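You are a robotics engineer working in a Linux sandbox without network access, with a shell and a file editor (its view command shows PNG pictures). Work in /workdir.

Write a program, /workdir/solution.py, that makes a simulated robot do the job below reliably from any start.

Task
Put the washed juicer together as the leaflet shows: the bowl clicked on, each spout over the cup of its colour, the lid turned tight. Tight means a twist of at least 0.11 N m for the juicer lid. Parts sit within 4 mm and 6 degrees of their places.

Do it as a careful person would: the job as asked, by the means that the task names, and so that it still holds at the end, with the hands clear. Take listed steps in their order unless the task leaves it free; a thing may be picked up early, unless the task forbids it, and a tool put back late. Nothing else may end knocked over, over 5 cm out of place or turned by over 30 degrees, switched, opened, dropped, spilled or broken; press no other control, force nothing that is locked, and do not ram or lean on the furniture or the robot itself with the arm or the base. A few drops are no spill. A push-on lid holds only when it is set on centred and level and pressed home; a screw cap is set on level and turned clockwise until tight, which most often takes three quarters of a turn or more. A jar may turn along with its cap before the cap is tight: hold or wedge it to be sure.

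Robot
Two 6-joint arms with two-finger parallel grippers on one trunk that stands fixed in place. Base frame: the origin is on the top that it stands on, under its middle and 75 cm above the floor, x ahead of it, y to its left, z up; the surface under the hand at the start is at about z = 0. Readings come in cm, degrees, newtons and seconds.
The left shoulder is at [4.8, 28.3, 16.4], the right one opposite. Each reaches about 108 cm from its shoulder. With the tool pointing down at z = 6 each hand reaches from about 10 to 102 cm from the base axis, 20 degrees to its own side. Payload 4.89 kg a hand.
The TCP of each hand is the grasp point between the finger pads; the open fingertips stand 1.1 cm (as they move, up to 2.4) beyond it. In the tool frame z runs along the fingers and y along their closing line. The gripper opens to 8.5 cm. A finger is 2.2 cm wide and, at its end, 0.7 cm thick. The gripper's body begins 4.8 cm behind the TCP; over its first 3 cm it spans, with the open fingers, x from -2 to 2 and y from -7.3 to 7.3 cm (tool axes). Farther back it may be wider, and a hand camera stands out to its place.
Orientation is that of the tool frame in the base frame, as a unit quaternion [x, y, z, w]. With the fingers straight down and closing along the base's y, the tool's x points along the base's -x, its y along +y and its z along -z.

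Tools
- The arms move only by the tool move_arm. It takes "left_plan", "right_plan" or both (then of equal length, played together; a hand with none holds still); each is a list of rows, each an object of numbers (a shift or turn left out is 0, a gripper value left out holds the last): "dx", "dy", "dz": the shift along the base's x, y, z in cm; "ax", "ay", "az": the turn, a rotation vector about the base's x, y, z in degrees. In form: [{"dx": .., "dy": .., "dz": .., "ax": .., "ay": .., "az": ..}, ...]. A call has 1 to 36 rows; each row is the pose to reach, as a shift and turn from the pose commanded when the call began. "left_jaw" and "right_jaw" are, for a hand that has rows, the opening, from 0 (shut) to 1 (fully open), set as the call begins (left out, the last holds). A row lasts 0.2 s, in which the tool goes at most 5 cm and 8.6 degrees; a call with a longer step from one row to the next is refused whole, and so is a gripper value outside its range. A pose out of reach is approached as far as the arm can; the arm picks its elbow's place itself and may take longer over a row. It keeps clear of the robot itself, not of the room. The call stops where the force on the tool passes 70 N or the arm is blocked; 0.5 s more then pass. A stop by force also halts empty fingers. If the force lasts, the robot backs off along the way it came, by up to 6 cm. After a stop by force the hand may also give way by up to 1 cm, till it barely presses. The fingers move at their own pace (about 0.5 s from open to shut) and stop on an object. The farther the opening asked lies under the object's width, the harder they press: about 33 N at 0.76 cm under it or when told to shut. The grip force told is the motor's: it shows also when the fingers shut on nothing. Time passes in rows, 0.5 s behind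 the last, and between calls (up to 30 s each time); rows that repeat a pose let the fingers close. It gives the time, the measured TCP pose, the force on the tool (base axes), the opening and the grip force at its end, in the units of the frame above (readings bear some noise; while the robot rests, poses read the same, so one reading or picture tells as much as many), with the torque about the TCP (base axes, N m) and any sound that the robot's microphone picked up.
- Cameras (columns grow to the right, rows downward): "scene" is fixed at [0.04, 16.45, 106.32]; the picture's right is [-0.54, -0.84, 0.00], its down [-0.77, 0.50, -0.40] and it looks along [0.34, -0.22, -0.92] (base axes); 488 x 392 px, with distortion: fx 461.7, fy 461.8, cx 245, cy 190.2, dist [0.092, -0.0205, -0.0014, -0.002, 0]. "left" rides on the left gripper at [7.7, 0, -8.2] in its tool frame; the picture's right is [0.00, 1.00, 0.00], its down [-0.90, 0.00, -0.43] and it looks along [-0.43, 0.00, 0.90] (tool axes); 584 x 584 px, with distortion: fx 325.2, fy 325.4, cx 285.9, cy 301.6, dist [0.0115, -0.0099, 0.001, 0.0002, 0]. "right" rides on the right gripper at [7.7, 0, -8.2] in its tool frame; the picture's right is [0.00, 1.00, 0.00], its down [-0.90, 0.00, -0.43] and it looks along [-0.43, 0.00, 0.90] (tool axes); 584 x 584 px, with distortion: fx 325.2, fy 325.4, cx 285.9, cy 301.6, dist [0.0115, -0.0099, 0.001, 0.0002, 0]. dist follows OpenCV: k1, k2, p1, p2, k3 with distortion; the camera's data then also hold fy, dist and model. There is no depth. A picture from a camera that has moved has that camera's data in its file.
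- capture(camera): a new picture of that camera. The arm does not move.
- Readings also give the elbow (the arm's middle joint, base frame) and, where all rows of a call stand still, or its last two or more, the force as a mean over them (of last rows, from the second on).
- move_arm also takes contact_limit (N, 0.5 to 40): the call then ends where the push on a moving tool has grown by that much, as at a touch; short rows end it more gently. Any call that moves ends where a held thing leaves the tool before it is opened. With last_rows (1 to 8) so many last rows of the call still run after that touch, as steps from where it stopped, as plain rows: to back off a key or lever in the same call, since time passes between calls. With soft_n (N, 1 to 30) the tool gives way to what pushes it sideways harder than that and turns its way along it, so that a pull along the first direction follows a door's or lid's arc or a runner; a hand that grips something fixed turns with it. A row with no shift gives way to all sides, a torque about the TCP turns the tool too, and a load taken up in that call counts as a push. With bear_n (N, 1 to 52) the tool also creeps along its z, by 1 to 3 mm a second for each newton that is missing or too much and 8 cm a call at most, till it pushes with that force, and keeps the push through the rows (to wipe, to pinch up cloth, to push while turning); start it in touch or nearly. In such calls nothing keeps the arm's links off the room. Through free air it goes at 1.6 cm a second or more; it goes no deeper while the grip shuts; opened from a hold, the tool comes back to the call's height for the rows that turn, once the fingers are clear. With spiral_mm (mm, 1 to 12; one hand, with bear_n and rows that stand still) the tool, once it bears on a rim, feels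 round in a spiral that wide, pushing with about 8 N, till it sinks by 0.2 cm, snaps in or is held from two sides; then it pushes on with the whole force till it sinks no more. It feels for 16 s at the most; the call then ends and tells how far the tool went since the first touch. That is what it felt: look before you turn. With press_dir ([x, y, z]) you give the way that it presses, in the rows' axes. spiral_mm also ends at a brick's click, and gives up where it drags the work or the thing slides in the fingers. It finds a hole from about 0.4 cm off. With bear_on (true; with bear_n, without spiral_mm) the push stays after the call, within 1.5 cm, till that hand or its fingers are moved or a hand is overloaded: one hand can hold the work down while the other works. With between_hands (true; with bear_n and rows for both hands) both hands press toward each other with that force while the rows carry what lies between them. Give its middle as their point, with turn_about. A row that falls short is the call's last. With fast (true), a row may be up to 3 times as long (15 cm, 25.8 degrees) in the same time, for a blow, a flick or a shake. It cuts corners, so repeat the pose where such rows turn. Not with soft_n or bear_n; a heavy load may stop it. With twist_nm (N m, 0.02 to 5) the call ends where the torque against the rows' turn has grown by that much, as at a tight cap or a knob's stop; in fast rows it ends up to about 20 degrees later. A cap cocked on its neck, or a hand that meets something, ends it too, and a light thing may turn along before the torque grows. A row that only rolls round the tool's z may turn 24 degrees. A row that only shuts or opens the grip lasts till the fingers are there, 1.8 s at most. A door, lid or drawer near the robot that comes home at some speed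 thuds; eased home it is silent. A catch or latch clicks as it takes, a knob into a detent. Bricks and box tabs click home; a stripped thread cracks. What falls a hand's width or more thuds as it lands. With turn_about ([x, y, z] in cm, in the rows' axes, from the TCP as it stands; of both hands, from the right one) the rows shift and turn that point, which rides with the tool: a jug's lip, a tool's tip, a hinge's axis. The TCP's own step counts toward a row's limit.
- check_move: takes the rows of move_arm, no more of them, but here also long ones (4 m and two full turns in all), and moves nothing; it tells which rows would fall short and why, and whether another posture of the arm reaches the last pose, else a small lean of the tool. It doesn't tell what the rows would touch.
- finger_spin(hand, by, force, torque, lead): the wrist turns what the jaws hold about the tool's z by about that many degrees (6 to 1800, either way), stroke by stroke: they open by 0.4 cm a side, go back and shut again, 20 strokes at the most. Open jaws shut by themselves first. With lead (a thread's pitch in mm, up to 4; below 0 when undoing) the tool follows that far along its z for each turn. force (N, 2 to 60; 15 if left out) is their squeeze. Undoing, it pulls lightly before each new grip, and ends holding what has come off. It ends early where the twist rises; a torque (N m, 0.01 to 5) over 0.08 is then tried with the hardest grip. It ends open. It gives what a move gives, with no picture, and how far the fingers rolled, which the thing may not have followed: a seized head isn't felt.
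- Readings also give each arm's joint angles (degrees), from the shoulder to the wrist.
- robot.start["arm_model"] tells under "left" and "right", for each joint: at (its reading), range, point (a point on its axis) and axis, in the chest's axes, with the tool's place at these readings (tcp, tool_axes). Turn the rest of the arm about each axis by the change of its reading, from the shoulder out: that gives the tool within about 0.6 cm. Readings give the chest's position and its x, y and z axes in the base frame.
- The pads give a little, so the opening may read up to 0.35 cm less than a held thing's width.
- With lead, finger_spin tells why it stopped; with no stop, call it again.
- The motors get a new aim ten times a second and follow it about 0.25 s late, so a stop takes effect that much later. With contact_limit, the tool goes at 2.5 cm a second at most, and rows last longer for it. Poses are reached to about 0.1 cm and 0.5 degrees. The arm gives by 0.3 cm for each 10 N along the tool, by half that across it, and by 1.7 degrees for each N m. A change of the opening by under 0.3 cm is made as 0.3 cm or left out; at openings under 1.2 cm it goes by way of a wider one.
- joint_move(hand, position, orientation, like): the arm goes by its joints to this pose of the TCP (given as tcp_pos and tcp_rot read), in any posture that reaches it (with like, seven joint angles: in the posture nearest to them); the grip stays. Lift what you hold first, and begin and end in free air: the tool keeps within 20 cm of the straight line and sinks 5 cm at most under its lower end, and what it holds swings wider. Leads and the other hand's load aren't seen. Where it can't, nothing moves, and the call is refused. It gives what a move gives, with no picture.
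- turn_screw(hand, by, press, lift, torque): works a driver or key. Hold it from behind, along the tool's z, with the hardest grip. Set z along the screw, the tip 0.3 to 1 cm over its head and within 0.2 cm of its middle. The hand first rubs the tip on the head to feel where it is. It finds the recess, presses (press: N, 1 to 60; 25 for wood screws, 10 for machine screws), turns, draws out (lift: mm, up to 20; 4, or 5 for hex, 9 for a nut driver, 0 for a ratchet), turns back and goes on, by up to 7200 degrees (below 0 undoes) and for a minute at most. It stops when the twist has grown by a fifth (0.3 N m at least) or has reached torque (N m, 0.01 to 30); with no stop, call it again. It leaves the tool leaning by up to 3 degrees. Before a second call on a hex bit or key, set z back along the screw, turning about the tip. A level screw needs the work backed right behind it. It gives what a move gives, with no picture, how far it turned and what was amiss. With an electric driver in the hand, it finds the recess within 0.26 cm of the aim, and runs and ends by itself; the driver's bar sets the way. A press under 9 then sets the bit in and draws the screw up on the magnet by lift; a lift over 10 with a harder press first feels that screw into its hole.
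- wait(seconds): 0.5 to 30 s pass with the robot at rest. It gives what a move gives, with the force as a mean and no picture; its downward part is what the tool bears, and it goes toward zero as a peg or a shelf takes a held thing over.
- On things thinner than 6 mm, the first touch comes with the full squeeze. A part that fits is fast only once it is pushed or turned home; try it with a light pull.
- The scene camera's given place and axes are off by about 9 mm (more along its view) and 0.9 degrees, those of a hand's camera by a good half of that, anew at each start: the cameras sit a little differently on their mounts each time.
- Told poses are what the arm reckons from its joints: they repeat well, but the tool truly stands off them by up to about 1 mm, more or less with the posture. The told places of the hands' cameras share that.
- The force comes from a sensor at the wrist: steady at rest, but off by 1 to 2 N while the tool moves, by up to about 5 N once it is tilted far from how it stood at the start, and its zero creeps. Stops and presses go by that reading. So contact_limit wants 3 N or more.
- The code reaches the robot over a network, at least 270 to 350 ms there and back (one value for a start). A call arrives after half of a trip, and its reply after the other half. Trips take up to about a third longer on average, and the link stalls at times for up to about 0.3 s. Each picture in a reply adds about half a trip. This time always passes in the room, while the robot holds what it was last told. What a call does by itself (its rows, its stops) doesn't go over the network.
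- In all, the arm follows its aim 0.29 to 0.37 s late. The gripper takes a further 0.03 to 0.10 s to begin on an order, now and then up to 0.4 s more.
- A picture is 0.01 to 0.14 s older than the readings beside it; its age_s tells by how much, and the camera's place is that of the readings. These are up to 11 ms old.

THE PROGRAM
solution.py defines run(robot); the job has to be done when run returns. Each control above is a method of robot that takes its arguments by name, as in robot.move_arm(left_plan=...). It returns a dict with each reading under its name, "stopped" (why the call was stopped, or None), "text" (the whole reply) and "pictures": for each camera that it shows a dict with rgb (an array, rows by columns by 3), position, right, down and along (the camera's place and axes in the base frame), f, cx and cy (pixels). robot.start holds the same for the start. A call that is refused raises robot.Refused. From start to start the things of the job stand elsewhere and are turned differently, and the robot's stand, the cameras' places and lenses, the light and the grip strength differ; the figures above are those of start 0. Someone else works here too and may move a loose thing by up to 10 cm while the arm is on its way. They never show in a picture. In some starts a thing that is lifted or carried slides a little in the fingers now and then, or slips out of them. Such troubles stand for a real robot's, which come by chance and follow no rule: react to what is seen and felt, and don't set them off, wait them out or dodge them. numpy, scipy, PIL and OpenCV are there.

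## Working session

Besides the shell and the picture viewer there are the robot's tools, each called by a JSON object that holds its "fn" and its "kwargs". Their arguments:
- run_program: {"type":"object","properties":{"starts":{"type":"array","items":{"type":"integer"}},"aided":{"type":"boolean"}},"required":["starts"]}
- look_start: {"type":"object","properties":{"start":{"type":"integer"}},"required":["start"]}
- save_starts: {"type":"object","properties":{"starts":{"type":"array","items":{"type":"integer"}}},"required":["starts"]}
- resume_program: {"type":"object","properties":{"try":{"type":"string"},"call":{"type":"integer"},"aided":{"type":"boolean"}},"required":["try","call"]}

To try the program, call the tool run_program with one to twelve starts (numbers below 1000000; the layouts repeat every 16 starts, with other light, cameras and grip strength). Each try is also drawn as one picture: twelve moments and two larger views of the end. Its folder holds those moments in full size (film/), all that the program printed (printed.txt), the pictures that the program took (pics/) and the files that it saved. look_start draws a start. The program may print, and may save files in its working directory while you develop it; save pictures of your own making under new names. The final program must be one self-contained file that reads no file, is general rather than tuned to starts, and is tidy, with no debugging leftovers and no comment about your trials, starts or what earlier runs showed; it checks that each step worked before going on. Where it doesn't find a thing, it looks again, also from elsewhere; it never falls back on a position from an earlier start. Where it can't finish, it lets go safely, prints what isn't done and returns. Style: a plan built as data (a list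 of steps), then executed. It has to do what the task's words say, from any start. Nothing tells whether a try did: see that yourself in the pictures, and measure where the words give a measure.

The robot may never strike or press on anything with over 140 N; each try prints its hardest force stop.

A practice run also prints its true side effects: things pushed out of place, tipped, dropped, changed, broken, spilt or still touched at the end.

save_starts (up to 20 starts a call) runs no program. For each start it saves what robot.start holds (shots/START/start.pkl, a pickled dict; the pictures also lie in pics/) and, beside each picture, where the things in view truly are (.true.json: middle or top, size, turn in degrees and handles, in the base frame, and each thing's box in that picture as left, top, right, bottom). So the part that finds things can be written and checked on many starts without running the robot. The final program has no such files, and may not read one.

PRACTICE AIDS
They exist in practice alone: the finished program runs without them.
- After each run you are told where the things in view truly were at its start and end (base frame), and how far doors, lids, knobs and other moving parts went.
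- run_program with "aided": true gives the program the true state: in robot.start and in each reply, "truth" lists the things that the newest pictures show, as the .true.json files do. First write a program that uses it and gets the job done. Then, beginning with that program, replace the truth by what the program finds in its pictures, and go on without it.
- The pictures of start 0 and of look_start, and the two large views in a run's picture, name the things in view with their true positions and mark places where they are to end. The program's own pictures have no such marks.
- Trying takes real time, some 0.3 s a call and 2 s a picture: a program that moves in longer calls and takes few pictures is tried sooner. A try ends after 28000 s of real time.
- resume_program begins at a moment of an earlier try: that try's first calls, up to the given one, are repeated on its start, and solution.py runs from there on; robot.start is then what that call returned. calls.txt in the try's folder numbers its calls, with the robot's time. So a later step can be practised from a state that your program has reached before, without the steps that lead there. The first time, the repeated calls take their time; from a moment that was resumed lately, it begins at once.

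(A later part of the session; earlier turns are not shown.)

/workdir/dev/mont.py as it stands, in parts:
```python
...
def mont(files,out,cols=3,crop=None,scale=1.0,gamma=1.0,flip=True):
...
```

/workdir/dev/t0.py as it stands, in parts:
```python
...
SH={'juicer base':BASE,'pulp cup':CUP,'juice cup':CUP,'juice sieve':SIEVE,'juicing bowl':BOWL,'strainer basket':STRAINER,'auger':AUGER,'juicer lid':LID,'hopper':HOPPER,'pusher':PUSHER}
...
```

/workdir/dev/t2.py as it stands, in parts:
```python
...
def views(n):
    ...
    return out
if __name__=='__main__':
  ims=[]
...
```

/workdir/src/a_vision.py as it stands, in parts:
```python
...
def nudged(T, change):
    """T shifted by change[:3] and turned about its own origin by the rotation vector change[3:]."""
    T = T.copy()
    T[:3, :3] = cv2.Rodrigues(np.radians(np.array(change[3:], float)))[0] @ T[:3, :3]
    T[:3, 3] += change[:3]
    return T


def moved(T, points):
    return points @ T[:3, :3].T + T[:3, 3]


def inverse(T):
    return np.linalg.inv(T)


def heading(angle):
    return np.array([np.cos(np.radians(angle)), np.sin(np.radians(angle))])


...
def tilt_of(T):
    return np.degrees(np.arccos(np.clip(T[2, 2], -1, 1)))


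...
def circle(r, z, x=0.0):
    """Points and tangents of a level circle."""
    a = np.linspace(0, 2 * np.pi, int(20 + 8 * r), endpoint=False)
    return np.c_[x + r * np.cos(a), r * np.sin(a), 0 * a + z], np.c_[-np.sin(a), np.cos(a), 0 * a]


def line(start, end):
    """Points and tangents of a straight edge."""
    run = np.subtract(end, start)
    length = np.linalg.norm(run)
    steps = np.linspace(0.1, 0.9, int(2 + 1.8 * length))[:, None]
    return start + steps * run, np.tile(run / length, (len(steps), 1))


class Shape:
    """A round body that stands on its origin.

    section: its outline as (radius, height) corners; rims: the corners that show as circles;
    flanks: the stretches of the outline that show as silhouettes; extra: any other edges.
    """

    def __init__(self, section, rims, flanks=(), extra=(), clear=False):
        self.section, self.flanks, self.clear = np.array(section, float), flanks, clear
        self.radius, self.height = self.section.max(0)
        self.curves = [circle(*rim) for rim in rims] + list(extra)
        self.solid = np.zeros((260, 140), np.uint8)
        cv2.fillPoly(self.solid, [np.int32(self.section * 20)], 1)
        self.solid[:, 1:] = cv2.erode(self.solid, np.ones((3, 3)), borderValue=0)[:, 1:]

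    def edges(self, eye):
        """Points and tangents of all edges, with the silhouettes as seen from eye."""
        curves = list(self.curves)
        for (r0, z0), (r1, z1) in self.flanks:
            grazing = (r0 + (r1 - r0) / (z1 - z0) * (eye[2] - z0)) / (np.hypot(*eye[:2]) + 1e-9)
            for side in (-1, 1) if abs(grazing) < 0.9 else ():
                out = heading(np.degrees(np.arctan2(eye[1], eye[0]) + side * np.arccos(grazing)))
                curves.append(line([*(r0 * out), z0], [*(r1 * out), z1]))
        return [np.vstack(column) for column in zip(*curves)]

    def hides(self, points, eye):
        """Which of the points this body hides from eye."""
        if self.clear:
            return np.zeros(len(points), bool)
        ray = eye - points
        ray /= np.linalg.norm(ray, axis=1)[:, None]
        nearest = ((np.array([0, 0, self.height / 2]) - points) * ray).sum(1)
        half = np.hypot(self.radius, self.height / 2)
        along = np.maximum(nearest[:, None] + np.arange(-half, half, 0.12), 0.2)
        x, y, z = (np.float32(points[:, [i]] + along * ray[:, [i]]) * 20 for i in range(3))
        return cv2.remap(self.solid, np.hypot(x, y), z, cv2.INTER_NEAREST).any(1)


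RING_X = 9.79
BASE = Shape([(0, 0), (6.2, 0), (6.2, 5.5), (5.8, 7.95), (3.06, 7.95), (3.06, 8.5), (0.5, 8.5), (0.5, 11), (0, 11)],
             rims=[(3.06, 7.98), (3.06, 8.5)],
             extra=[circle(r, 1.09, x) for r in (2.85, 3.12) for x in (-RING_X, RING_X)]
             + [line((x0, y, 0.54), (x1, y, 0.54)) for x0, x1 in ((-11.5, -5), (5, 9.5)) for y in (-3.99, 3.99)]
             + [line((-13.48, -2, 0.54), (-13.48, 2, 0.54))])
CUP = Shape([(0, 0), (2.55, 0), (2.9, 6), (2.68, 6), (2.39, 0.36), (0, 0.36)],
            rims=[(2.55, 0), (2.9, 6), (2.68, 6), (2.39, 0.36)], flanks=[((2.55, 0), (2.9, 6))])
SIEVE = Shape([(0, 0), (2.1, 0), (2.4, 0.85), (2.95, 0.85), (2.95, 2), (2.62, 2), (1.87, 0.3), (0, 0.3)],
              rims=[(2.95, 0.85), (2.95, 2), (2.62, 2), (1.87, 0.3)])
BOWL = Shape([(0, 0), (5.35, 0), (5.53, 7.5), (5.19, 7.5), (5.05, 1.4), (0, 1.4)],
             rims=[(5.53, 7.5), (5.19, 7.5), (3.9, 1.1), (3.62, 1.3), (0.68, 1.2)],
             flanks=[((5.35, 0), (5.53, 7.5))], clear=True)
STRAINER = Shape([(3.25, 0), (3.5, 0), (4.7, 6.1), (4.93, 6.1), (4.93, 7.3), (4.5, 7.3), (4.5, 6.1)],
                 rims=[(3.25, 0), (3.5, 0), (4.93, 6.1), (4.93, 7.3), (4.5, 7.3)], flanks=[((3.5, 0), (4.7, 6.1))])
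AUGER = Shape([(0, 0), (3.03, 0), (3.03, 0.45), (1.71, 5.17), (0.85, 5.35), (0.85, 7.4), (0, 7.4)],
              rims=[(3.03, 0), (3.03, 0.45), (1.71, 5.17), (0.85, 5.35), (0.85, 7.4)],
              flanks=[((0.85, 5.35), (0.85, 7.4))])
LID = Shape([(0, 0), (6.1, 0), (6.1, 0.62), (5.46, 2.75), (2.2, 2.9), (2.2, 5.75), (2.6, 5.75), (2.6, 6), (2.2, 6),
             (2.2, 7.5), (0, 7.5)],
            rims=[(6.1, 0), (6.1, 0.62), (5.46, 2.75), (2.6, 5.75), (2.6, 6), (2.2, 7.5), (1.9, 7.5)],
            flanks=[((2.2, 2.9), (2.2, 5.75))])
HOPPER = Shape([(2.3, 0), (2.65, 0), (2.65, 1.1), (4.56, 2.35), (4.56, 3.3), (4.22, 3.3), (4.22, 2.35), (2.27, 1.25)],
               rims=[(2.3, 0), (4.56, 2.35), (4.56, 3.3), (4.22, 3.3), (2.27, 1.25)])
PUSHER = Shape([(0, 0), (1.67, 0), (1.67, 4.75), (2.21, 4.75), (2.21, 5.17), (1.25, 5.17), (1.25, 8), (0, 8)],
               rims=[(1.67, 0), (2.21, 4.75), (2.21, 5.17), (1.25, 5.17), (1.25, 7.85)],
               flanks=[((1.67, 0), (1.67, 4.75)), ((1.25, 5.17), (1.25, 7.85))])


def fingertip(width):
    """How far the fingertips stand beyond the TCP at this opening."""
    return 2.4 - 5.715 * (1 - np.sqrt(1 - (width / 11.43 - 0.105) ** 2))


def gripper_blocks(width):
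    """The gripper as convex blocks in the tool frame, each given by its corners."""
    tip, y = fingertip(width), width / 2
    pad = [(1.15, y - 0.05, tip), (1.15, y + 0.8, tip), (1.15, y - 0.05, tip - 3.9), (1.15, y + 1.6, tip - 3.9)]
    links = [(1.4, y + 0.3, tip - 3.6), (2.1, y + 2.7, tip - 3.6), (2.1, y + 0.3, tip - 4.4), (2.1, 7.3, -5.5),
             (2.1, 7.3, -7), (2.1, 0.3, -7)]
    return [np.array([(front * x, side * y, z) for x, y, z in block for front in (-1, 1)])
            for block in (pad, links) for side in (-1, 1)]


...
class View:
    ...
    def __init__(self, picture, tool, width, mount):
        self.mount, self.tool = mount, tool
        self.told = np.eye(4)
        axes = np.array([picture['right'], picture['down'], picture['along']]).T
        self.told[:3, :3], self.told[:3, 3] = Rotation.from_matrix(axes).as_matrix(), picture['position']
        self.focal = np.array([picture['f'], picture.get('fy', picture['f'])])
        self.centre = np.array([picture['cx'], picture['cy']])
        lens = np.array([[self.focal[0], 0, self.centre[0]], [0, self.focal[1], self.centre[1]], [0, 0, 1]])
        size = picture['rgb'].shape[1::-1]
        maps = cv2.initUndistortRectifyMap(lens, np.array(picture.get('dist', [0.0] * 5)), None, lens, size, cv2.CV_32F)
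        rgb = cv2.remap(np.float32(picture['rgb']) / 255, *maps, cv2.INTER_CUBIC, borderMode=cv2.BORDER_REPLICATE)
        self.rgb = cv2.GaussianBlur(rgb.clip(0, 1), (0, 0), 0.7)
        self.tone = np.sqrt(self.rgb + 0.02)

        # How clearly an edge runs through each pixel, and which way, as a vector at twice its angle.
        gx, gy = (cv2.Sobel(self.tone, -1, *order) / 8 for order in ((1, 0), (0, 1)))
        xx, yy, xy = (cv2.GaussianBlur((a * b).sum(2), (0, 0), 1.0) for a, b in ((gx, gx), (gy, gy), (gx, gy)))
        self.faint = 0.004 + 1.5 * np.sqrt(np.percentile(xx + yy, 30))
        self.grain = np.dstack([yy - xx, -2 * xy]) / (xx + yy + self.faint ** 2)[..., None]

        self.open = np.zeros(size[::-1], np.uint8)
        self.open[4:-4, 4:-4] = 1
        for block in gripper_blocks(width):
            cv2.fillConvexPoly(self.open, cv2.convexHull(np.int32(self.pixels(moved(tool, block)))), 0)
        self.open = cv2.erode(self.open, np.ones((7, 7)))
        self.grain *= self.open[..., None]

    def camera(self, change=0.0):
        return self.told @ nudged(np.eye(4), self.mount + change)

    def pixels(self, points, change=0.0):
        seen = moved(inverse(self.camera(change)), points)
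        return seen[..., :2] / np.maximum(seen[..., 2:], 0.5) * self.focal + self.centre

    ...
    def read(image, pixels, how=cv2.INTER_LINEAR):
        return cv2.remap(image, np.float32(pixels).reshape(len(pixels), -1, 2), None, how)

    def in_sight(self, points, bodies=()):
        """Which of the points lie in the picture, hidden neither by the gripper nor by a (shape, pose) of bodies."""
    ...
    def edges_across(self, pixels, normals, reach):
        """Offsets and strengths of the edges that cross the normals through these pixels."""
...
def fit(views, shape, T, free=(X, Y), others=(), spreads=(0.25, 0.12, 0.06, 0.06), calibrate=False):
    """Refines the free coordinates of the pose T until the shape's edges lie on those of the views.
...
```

View /workdir/pics/a.png

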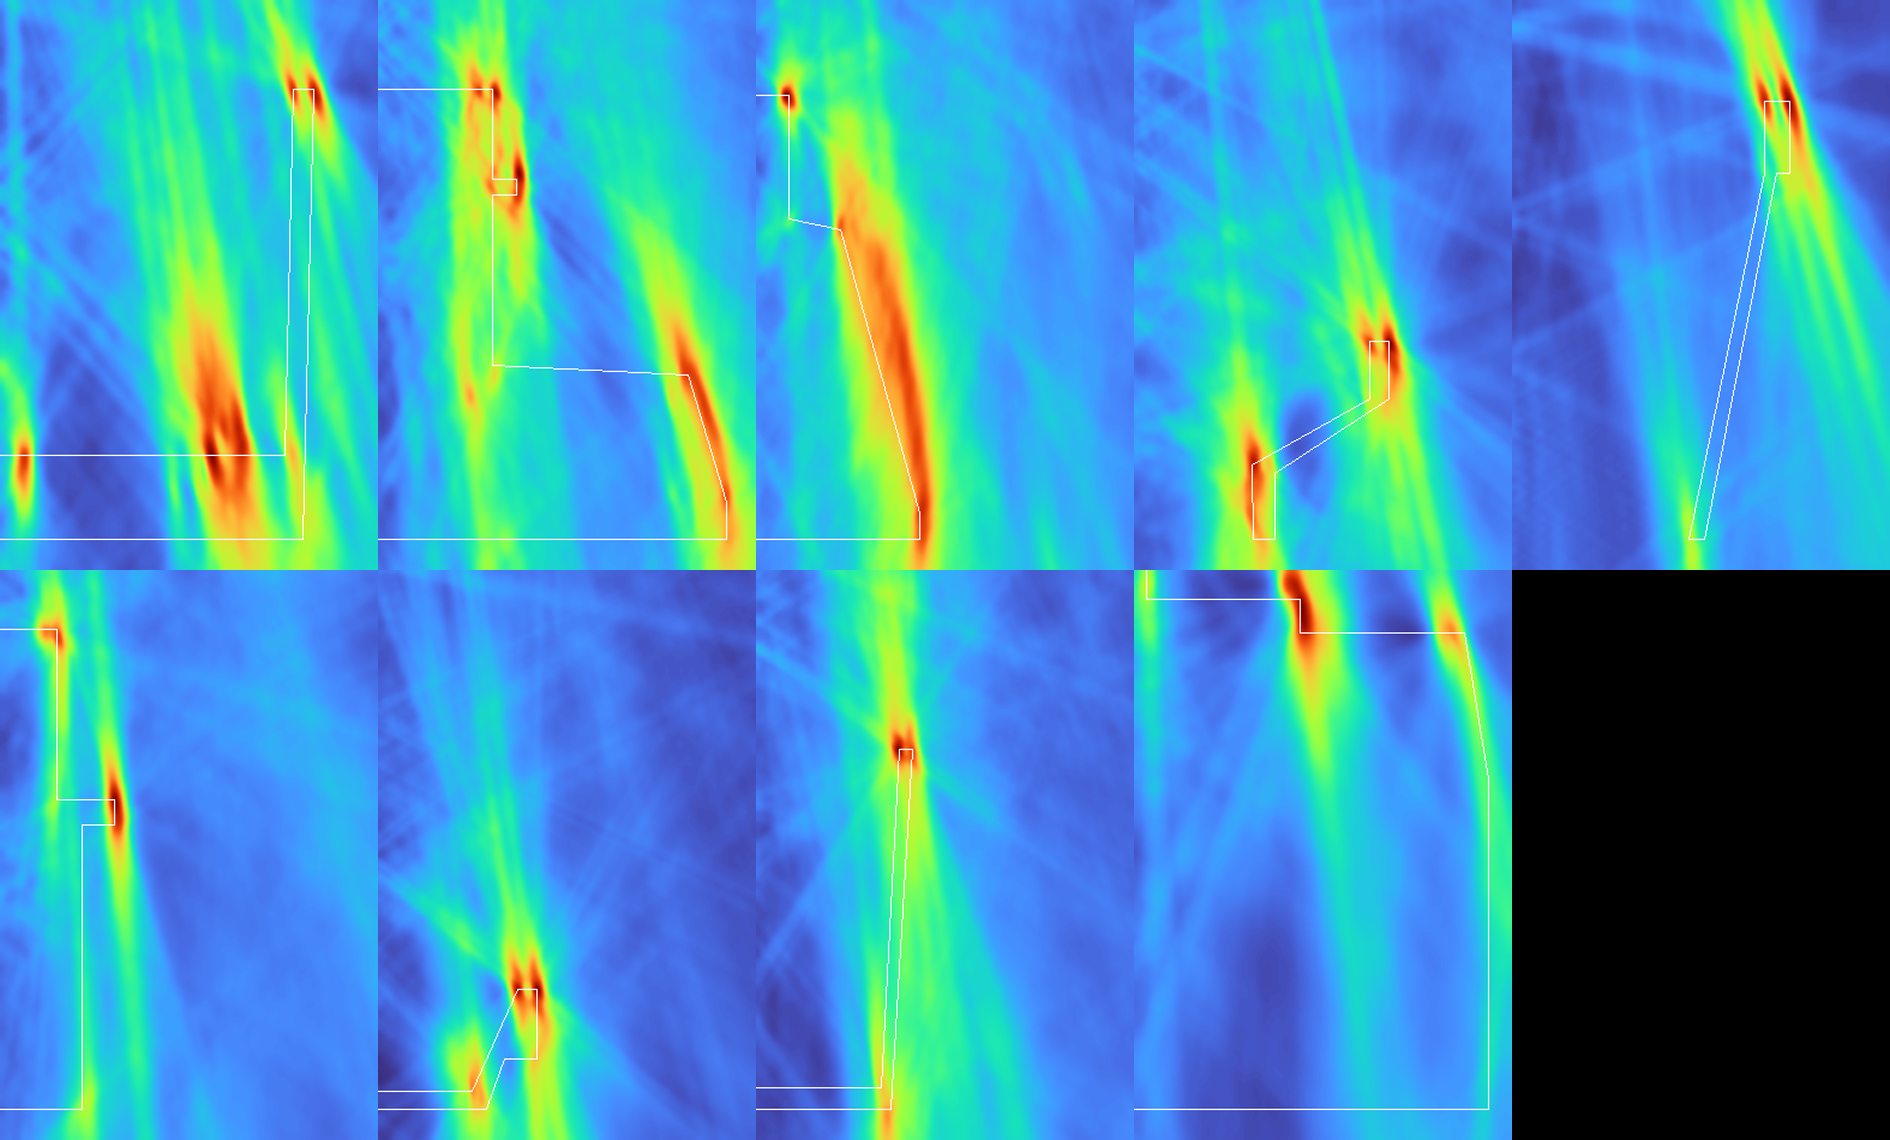

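```bash
cd /workdir; python - <<'EOF'
s=open('src/a_vision.py').read()
s=s.replace("""    links = [(1.4, y + 0.3, tip - 3.6), (2.1, y + 2.7, tip - 3.6), (2.1, y + 0.3, tip - 4.4), (2.1, 7.3, -5.5),
             (2.1, 7.3, -7), (2.1, 0.3, -7)]""","""    links = [(1.4, y + 0.4, tip - 3.7), (1.4, y + 2.0, tip - 3.5), (2.0, y + 0.3, tip - 4.3), (1.4, y + 2.5, tip - 4.2),
             (1.4, 4.6 + 0.6 * y, -6), (2.0, 0.4 * y, -7)]""")
s=s.replace("(1.15, y + 1.6, tip - 3.9)]","(1.15, y + 1.3, tip - 3.9)]").replace("np.ones((7, 7))","np.ones((5, 5))")
s=s.replace("self.curves = [circle(*rim)","self.rims = rims\n        self.curves = [circle(*rim)")
s=s.replace("""BOWL = Shape([(0, 0), (5.35, 0), (5.53, 7.5), (5.19, 7.5), (5.05, 1.4), (0, 1.4)],
             rims=[(5.53, 7.5), (5.19, 7.5), (3.9, 1.1), (3.62, 1.3), (0.68, 1.2)],
             flanks=[((5.35, 0), (5.53, 7.5))], clear=True)""","""BOWL = Shape([(0, 0), (5.4, 0), (5.53, 7.5), (5.19, 7.5), (5.1, 1.4), (0, 1.4)],
             rims=[(5.53, 7.5), (5.19, 7.5), (3.82, 1.4), (4.02, 1.9), (4.27, 1.87), (0.7, 1.34)],
             flanks=[((5.45, 0), (5.53, 7.5))], clear=True)""")
s=s.replace("""(3.06, 7.95), (3.06, 8.5), (0.5, 8.5), (0.5, 11), (0, 11)],
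             rims=[(3.06, 7.98), (3.06, 8.5)],""","""(3.1, 7.95), (3.0, 8.72), (0.5, 8.72), (0.5, 11), (0, 11)],
             rims=[(3.1, 7.98), (3.0, 8.7), (5.6, 7.96)],""")
s=s.replace("rims=[(6.1, 0), (6.1, 0.62), (5.46, 2.75), (2.6, 5.75), (2.6, 6), (2.2, 7.5), (1.9, 7.5)]","rims=[(6.12, 0.05), (6.1, 0.72), (5.45, 2.78), (2.62, 5.7), (2.63, 6.1), (2.26, 7.46), (1.98, 7.48)]")
s=s.replace("rims=[(2.3, 0), (4.56, 2.35), (4.56, 3.3), (4.22, 3.3), (2.27, 1.25)]","rims=[(2.28, 0.3), (4.56, 2.35), (4.56, 3.28), (4.22, 3.28), (4.24, 2.3), (2.3, 1.27)]")
open('src/a_vision.py','w').write(s)
EOF
cat > dev/t3.py <<'EOF'
from t2 import *
def refine(S,VT,iters=(.12,.08,.06,.05,.05),verbose=True,tilt=True):
    rims=np.array(S.rims,float); r0=rims.copy(); nr=len(rims); VT=[[v,T,T.copy()] for v,T in VT]
    for spread in iters:
        R=[];O=[];St=[];W=[];ID=[]
        for k,(v,T,_) in enumerate(VT):
            eye=moved(inverse(T),v.camera()[:3,3])
            for j,(r,z) in enumerate(rims):
                P,Tn=circle(r,z); keep=~S.hides(P,eye); keep&=v.in_sight(moved(T,P))
                if keep.sum()<2: continue
                P,Tn=P[keep],Tn[keep]; px=v.pixels(moved(T,P)); n=(v.pixels(moved(T,P+.01*Tn))-px)[:,::-1]*(1,-1); n/=np.linalg.norm(n,axis=1)[:,None]
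                J=np.zeros((len(P),2*nr+5*len(VT)))
                J[:,2*j]=((v.pixels(moved(T,P*[1+.01/r,1+.01/r,1]))-px)*n).sum(1)/.01; J[:,2*j+1]=((v.pixels(moved(T,P+[0,0,.01]))-px)*n).sum(1)/.01
                for c in range(5): J[:,2*nr+5*k+c]=((v.pixels(moved(nudged(T,.01*np.eye(6)[c]),P))-px)*n).sum(1)/.01
                o,s=v.edges_across(px,n,7); R.append(J);O.append(o);St.append(s);ID.append(np.full(len(P),j)); W.append(np.maximum(.6,spread*325/np.linalg.norm(moved(T,P)-v.camera()[:3,3],axis=1)))
        R,O,St,W,ID=map(np.concatenate,(R,O,St,W,ID)); x=np.zeros(R.shape[1])
        lam=np.r_[np.full(2*nr,30.),np.concatenate([[10,10,3000 if T0[2,3]<.5 else 600,300 if T0[2,3]<.5 else 3,300 if T0[2,3]<.5 else 3] for v,T,T0 in VT])]
        cur=np.r_[(rims-r0).ravel(),np.concatenate([np.r_[T[:3,3]-T0[:3,3],Rotation.from_matrix(T[:3,:3]@T0[:3,:3].T).as_rotvec(degrees=True)[:2]] for v,T,T0 in VT])]
        for _ in range(12):
            pull=St*np.exp(-.5*((O-(R@x)[:,None])/W[:,None])**2); tot=pull.sum(1)+1e-9; w=tot/(tot+.2)/W; aim=(pull*O).sum(1)/tot
            x=np.linalg.solve(R.T*w@R+np.diag(lam),R.T@(w*aim)-lam*cur)
        rims+=x[:2*nr].reshape(-1,2)
        for k,it in enumerate(VT): it[1]=nudged(it[1],np.r_[x[2*nr+5*k:2*nr+5*k+5],0])
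    print([(round(float(r),2),round(float(z),2),round(float(np.minimum(tot,1)[ID==j].mean()),2)) for j,(r,z) in enumerate(rims) if (ID==j).any()])
    if verbose: print('   ',[(v.name.split('/')[-1][:-4],*[round(float(a),2) for a in T[:3,3]-T0[:3,3]],round(float(tilt_of(T)),1)) for v,T,T0 in VT])
if __name__=='__main__':
    for n in sys.argv[1:]: print(n); refine(SH[n],views(n))
EOF
cd dev; python t3.py 'juicing bowl' 'juicer lid' auger hopper 'strainer basket' pusher 'juice sieve' 'pulp cup' 'juicer base'
```

```text
juicing bowl
[(5.56, 7.42, 0.71), (5.16, 7.52, 0.73), (3.83, 1.43, 0.74), (4.01, 1.91, 0.65), (4.32, 1.58, 0.57), (0.69, 1.42, 0.7)]
    [('bowl_top', 0.03, 0.07, 0.0, 0.0), ('bowl_v', -0.01, 0.07, 0.01, 0.1), ('bowl_side', -0.11, 0.07, -0.0, 0.0), ('low_left_2', -0.06, -0.03, 0.02, 0.0), ('low_left_4', -0.03, 0.03, 0.01, 0.0), ('3juic_look', 0.02, 0.09, 0.0, 0.0), ('3juic_held', 0.02, 0.04, -0.02, 0.3), ('3juic_hover', -0.03, -0.01, 0.0, 0.3), ('3juic_in', -0.05, 0.05, -0.01, 0.2), ('3juic_done', -0.0, 0.0, -0.05, 0.3), ('snapped', -0.0, -0.01, -0.05, 0.3), ('floor', -0.0, 0.04, -0.03, 0.1)]
juicer lid
[(6.09, -0.01, 0.85), (6.1, 0.76, 0.65), (5.41, 2.77, 0.64), (2.66, 5.84, 0.82), (2.64, 6.09, 0.87), (2.26, 7.44, 0.79), (1.98, 7.46, 0.74)]
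    [('lid_top', -0.09, -0.02, -0.01, 0.0), ('lid_v', -0.06, 0.01, 0.01, 0.0), ('lid_side', -0.1, 0.01, -0.01, 0.0), ('low_right_2', -0.07, -0.06, 0.01, 0.0), ('6juic_look', -0.04, 0.02, -0.0, 0.0), ('6juic_held', -0.07, 0.1, -0.04, 0.5), ('6juic_hover', -0.08, -0.07, -0.04, 0.3), ('l_pre', -0.03, -0.01, 0.0, 0.0), ('l_hover', 0.01, -0.08, 0.02, 0.3), ('l_done', 0.04, -0.15, 0.02, 0.7), ('6juic_done', 0.07, -0.08, 0.01, 1.1)]
auger
[(3.04, -0.14, 0.75), (3.06, 0.29, 0.65), (1.72, 5.11, 0.71), (0.89, 5.28, 0.53), (0.82, 7.31, 0.78)]
    [('auger_top', 0.0, -0.07, 0.01, 0.0), ('auger_v', 0.04, -0.05, -0.0, 0.0), ('auger_side', 0.12, -0.04, 0.0, 0.0), ('low_left_0', 0.02, 0.11, -0.0, 0.0), ('5auge_look', 0.01, -0.07, -0.0, 0.0), ('5auge_held', 0.08, -0.05, -0.02, 0.6), ('5auge_hover', 0.1, -0.08, -0.03, 0.4), ('a_pre', 0.05, -0.05, 0.01, 0.0), ('a_hover', 0.14, -0.05, -0.02, 0.4), ('a_done', 0.13, -0.05, 0.01, 0.2)]
hopper
[(2.32, 0.18, 0.74), (4.5, 2.36, 0.7), (4.56, 3.25, 0.78), (4.23, 3.26, 0.7), (4.19, 2.37, 0.58), (2.28, 1.27, 0.79)]
    [('hopper_top', -0.0, -0.07, -0.01, 0.0), ('hopper_v', -0.04, -0.03, -0.0, 0.0), ('hopper_side', -0.0, -0.05, 0.01, 0.0), ('low_left_0', -0.06, -0.09, -0.02, 0.1), ('low_left_1', -0.03, -0.03, -0.01, 0.0), ('7hopp_look', 0.01, -0.05, 0.0, 0.0), ('7hopp_done', 0.06, -0.01, 0.03, 0.3), ('h_pre', 0.01, -0.05, 0.01, 0.0), ('h_held', 0.02, -0.02, -0.01, 0.1), ('h_hover', -0.02, -0.02, 0.01, 0.1), ('h_depth', 0.16, -0.13, 0.01, 0.0)]
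strainer basket
[(3.26, -0.0, 0.55), (3.68, 0.04, 0.83), (4.94, 6.09, 0.68), (4.92, 7.27, 0.92), (4.5, 7.31, 0.83)]
    [('basket_top', -0.08, 0.02, 0.01, 0.0), ('basket_v', -0.05, 0.05, -0.01, 0.0), ('basket_side', -0.06, 0.05, -0.0, 0.0), ('low_right_4', -0.06, 0.01, 0.0, 0.0), ('4stra_look', -0.08, 0.06, -0.0, 0.0), ('s_pre', -0.04, 0.05, 0.0, 0.0)]
pusher
[(1.7, 0.06, 0.82), (2.23, 4.71, 0.78), (2.21, 5.12, 0.83), (1.19, 5.11, 0.7), (1.28, 7.73, 0.68)]
    [('pusher_top', 0.05, 0.03, 0.0, 0.0), ('pusher_v', 0.07, 0.06, 0.0, 0.0), ('pusher_side', 0.11, 0.05, -0.0, 0.0), ('auger_side', 0.12, 0.06, 0.01, 0.0), ('low_left_1', 0.11, 0.18, -0.01, 0.0), ('8push_look', 0.08, 0.04, -0.0, 0.0), ('a_pre', 0.08, 0.05, 0.0, 0.0)]
juice sieve
[(2.93, 0.85, 0.86), (2.95, 1.98, 0.9), (2.62, 1.97, 0.86), (1.88, 0.31, 0.87)]
    [('sieve_top', -0.07, 0.01, 0.01, 0.0), ('sieve_v', -0.08, 0.03, -0.0, 0.0), ('sieve_side', -0.09, 0.03, -0.01, 0.0), ('low_right_5', -0.09, 0.02, -0.0, 0.0), ('2juic_look', -0.06, 0.03, 0.0, 0.0), ('2juic_held', -0.09, 0.02, -0.03, 0.2), ('2juic_hover', -0.04, -0.03, 0.04, 0.5), ('2juic_done', -0.09, 0.02, -0.0, 0.1)]
pulp cup
[(2.53, 0.01, 0.79), (2.67, 6.03, 0.9), (2.67, 6.03, 0.9), (2.37, 0.41, 0.86)]
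    [('pulp_top', -0.1, 0.0, 0.01, 0.0), ('pulp_v', -0.07, 0.01, -0.0, 0.0), ('pulp_side', -0.12, 0.03, -0.03, 0.0), ('low_right_5', -0.14, 0.03, -0.01, 0.0), ('0pulp_look', -0.08, 0.03, 0.0, 0.0), ('0pulp_held', -0.07, 0.0, -0.02, 0.2), ('0pulp_hover', -0.18, -0.07, 0.15, 0.2), ('0pulp_done', -0.05, -0.09, -0.02, 0.1)]
juicer base
[(3.04, 8.53, 0.79), (3.04, 8.54, 0.79), (5.7, 7.7, 0.88)]
    [('base_top', 0.0, -0.09, 0.01, 0.0), ('base_v', -0.05, -0.07, 0.01, 0.0), ('base_side', 0.57, -0.12, -0.01, 0.0), ('low_right_0', 0.85, -0.08, 0.0, 0.0), ('cal_right_0', 0.0, -0.1, 0.01, 0.0), ('cal_right_1', 0.28, -0.09, -0.01, 0.0), ('cal_right_2', 0.17, 0.15, -0.0, 0.0), ('cal_right_3', -0.05, -0.07, -0.0, 0.0), ('cal_right_4', 0.02, -0.1, 0.01, 0.0), ('cal_right_5', 0.2, -0.3, -0.0, 0.0), ('cal_right_6', -0.03, -0.12, -0.0, 0.0), ('cal_right_7', -0.01, -0.07, 0.01, 0.0), ('cal_right_8', 0.26, -0.15, -0.0, 0.0), ('cal_right_9', 0.61, -0.12, -0.01, 0.0), ('1juic_hover', 0.03, -0.05, -0.01, 0.0), ('2juic_hover', 0.04, -0.05, 0.01, 0.0), ('2juic_done', -0.25, -0.1, -0.0, 0.0), ('0pulp_done', 0.32, -0.04, -0.0, 0.0), ('0pulp_hover', 0.71, -0.07, 0.0, 0.0)]
```

```bash
cd /workdir; python - <<'EOF'
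import re
s=open('src/a_vision.py').read()
a=s.index("class Shape:"); b=s.index("    def hides(self")
s=s[:a]+'''class Shape:
    """A round body that stands on its origin.

    section: its outline as (radius, height) corners; rims: the corners that show as circles;
    backs: those that show only on the side away from the camera; flanks: the stretches of the
    outline that show as silhouettes; extra: any other edges.
    """

    def __init__(self, section, rims, backs=(), flanks=(), extra=(), clear=False):
        self.section, self.flanks, self.clear = np.array(section, float), flanks, clear
        self.radius, self.height = self.section.max(0)
        self.curves = [circle(*rim) for rim in rims] + list(extra)
        self.backs = [circle(*rim) for rim in backs]
        self.solid = np.zeros((260, 140), np.uint8)
        cv2.fillPoly(self.solid, [np.int32(self.section * 20)], 1)
        self.solid[:, 1:] = cv2.erode(self.solid, np.ones((3, 3)), borderValue=0)[:, 1:]

    def edges(self, eye):
        """Points and tangents of all edges, with the silhouettes as seen from eye."""
        curves = list(self.curves)
        for points, tangents in self.backs:
            away = (points * (eye - points))[:, :2].sum(1) < 0
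            curves.append((points[away], tangents[away]))
        for (r0, z0), (r1, z1) in self.flanks:
            grazing = (r0 + (r1 - r0) / (z1 - z0) * (eye[2] - z0)) / (np.hypot(*eye[:2]) + 1e-9)
            for side in (-1, 1) if abs(grazing) < 0.9 else ():
                out = heading(np.degrees(np.arctan2(eye[1], eye[0]) + side * np.arccos(grazing)))
                curves.append(line([*(r0 * out), z0], [*(r1 * out), z1]))
        return [np.vstack(column) for column in zip(*curves)]

'''+s[b:]
a=s.index("RING_X = 9.79"); b=s.index("def fingertip")
s=s[:a]+'''RING_X = 9.79
BASE = Shape([(0, 0), (6.2, 0), (6.2, 5.5), (5.75, 7.95), (3.1, 7.95), (3.0, 8.7), (0.5, 8.7), (0.5, 11), (0, 11)],
             rims=[(3.08, 7.98)], backs=[(3.04, 8.55)],
             extra=[circle(r, 1.09, x) for r in (2.85, 3.12) for x in (-RING_X, RING_X)]
             + [line((x0, y, 0.54), (x1, y, 0.54)) for x0, x1 in ((-11.5, -5), (5, 9.5)) for y in (-3.99, 3.99)]
             + [line((-13.48, -2, 0.54), (-13.48, 2, 0.54))])
CUP = Shape([(0, 0), (2.54, 0), (2.89, 6), (2.67, 6), (2.38, 0.38), (0, 0.38)],
            rims=[(2.54, 0), (2.89, 6), (2.67, 6), (2.38, 0.38)], flanks=[((2.54, 0), (2.89, 6))])
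SIEVE = Shape([(0, 0), (2.1, 0), (2.4, 0.85), (2.95, 0.85), (2.95, 2), (2.62, 2), (1.88, 0.3), (0, 0.3)],
              rims=[(2.94, 0.85), (2.95, 1.99), (2.62, 1.98), (1.88, 0.31)])
BOWL = Shape([(0, 0), (5.45, 0), (5.55, 7.5), (5.17, 7.5), (5.1, 1.4), (0, 1.4)],
             rims=[(5.55, 7.45), (5.17, 7.5), (3.83, 1.42), (4.01, 1.91), (0.69, 1.4)], backs=[(4.27, 1.87)],
             flanks=[((5.45, 0), (5.55, 7.5))], clear=True)
STRAINER = Shape([(3.26, 0), (3.65, 0), (4.7, 6.1), (4.93, 6.1), (4.93, 7.3), (4.5, 7.3), (4.4, 6.1)],
                 rims=[(3.26, 0), (3.65, 0), (4.93, 6.1), (4.92, 7.29), (4.5, 7.3)], flanks=[((3.65, 0), (4.7, 6.1))])
AUGER = Shape([(0, 0), (3.04, 0), (3.04, 0.45), (1.72, 5.17), (0.82, 5.35), (0.82, 7.4), (0, 7.4)],
              rims=[(3.04, 0), (1.72, 5.17), (0.87, 5.33), (0.81, 7.37)], backs=[(3.05, 0.45)],
              flanks=[((0.82, 5.35), (0.82, 7.4))])
LID = Shape([(0, 0), (6.1, 0), (6.1, 0.76), (5.42, 2.77), (2.26, 2.8), (2.26, 5.6), (2.65, 5.8), (2.65, 6.1),
             (2.26, 6.1), (2.26, 7.5), (0, 7.5)],
            rims=[(6.1, 0), (6.1, 0.76), (5.42, 2.77), (2.66, 5.8), (2.64, 6.09), (2.26, 7.45), (1.98, 7.46)],
            flanks=[((2.26, 2.9), (2.26, 5.6))])
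HOPPER = Shape([(2.3, 0), (2.65, 0), (2.65, 1.1), (4.55, 2.35), (4.56, 3.3), (4.22, 3.3), (4.2, 2.4), (2.28, 1.27)],
               rims=[(2.3, 0.2), (4.52, 2.36), (4.56, 3.27), (4.23, 3.27), (4.2, 2.37), (2.28, 1.27)])
PUSHER = Shape([(0, 0), (1.69, 0), (1.69, 4.75), (2.22, 4.75), (2.22, 5.15), (1.25, 5.15), (1.25, 8), (0, 8)],
               rims=[(1.69, 0.03), (2.22, 4.75), (2.21, 5.15), (1.22, 5.15), (1.26, 7.82)],
               flanks=[((1.69, 0), (1.69, 4.75)), ((1.25, 5.15), (1.25, 7.8))])


'''+s[b:]
open('src/a_vision.py','w').write(s)
EOF
cat > dev/t4.py <<'EOF'
from t2 import *
ims=[]
VT=views('juicing bowl')
for v,T in VT:
    if v.name.split('/')[-1][:-4] not in('bowl_side','bowl_v','bowl_top','low_left_4','3juic_held','low_left_2'): continue
    T,q=fit([v],BOWL,T,spreads=(.1,.06,.06))
    u=np.arange(-10,10,.025)
    if 'side' in v.name or 'bowl_v' in v.name:
        z=np.arange(7,-1,-.025); P=np.stack(np.broadcast_arrays(u[None],0.,z[:,None]),-1)
        im=np.uint8(255*v.read(v.rgb,v.pixels(moved(T,P)))[:,:,::-1]**.6).copy()
        for k in range(0,8): im[int((7-k)*40),::4]=255
    else:
        z=np.arange(4,-4,-.025); P=np.stack(np.broadcast_arrays(u[None],z[:,None],3.3),-1)
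        im=np.uint8(255*v.read(v.rgb,v.pixels(moved(T,P)))[:,:,::-1]**.6).copy()
        for k in range(0,8): im[k*40,::4]=255
    im[::4,::40]=255; ims.append(im); print(v.name,moved(inverse(T),v.camera()[:3,3]).round(1))
mont(ims,'/workdir/pics/a.png',cols=2,flip=False)
EOF
cd dev; python t4.py
```

```text
/workdir/runs/004_start0/bowl_top.pkl [ 0.1 -0.1 28. ]
/workdir/runs/004_start0/bowl_v.pkl [ 0.3 -5.  23.3]
/workdir/runs/004_start0/bowl_side.pkl [  1.1 -20.2  19.3]
/workdir/runs/005_start0/low_left_2.pkl [18.6 -9.4 15.2]
/workdir/runs/005_start0/low_left_4.pkl [ 11.5 -13.2  30.7]
/workdir/runs/006_start0/3juic_held.pkl [-9.5 -1.  16. ]
```

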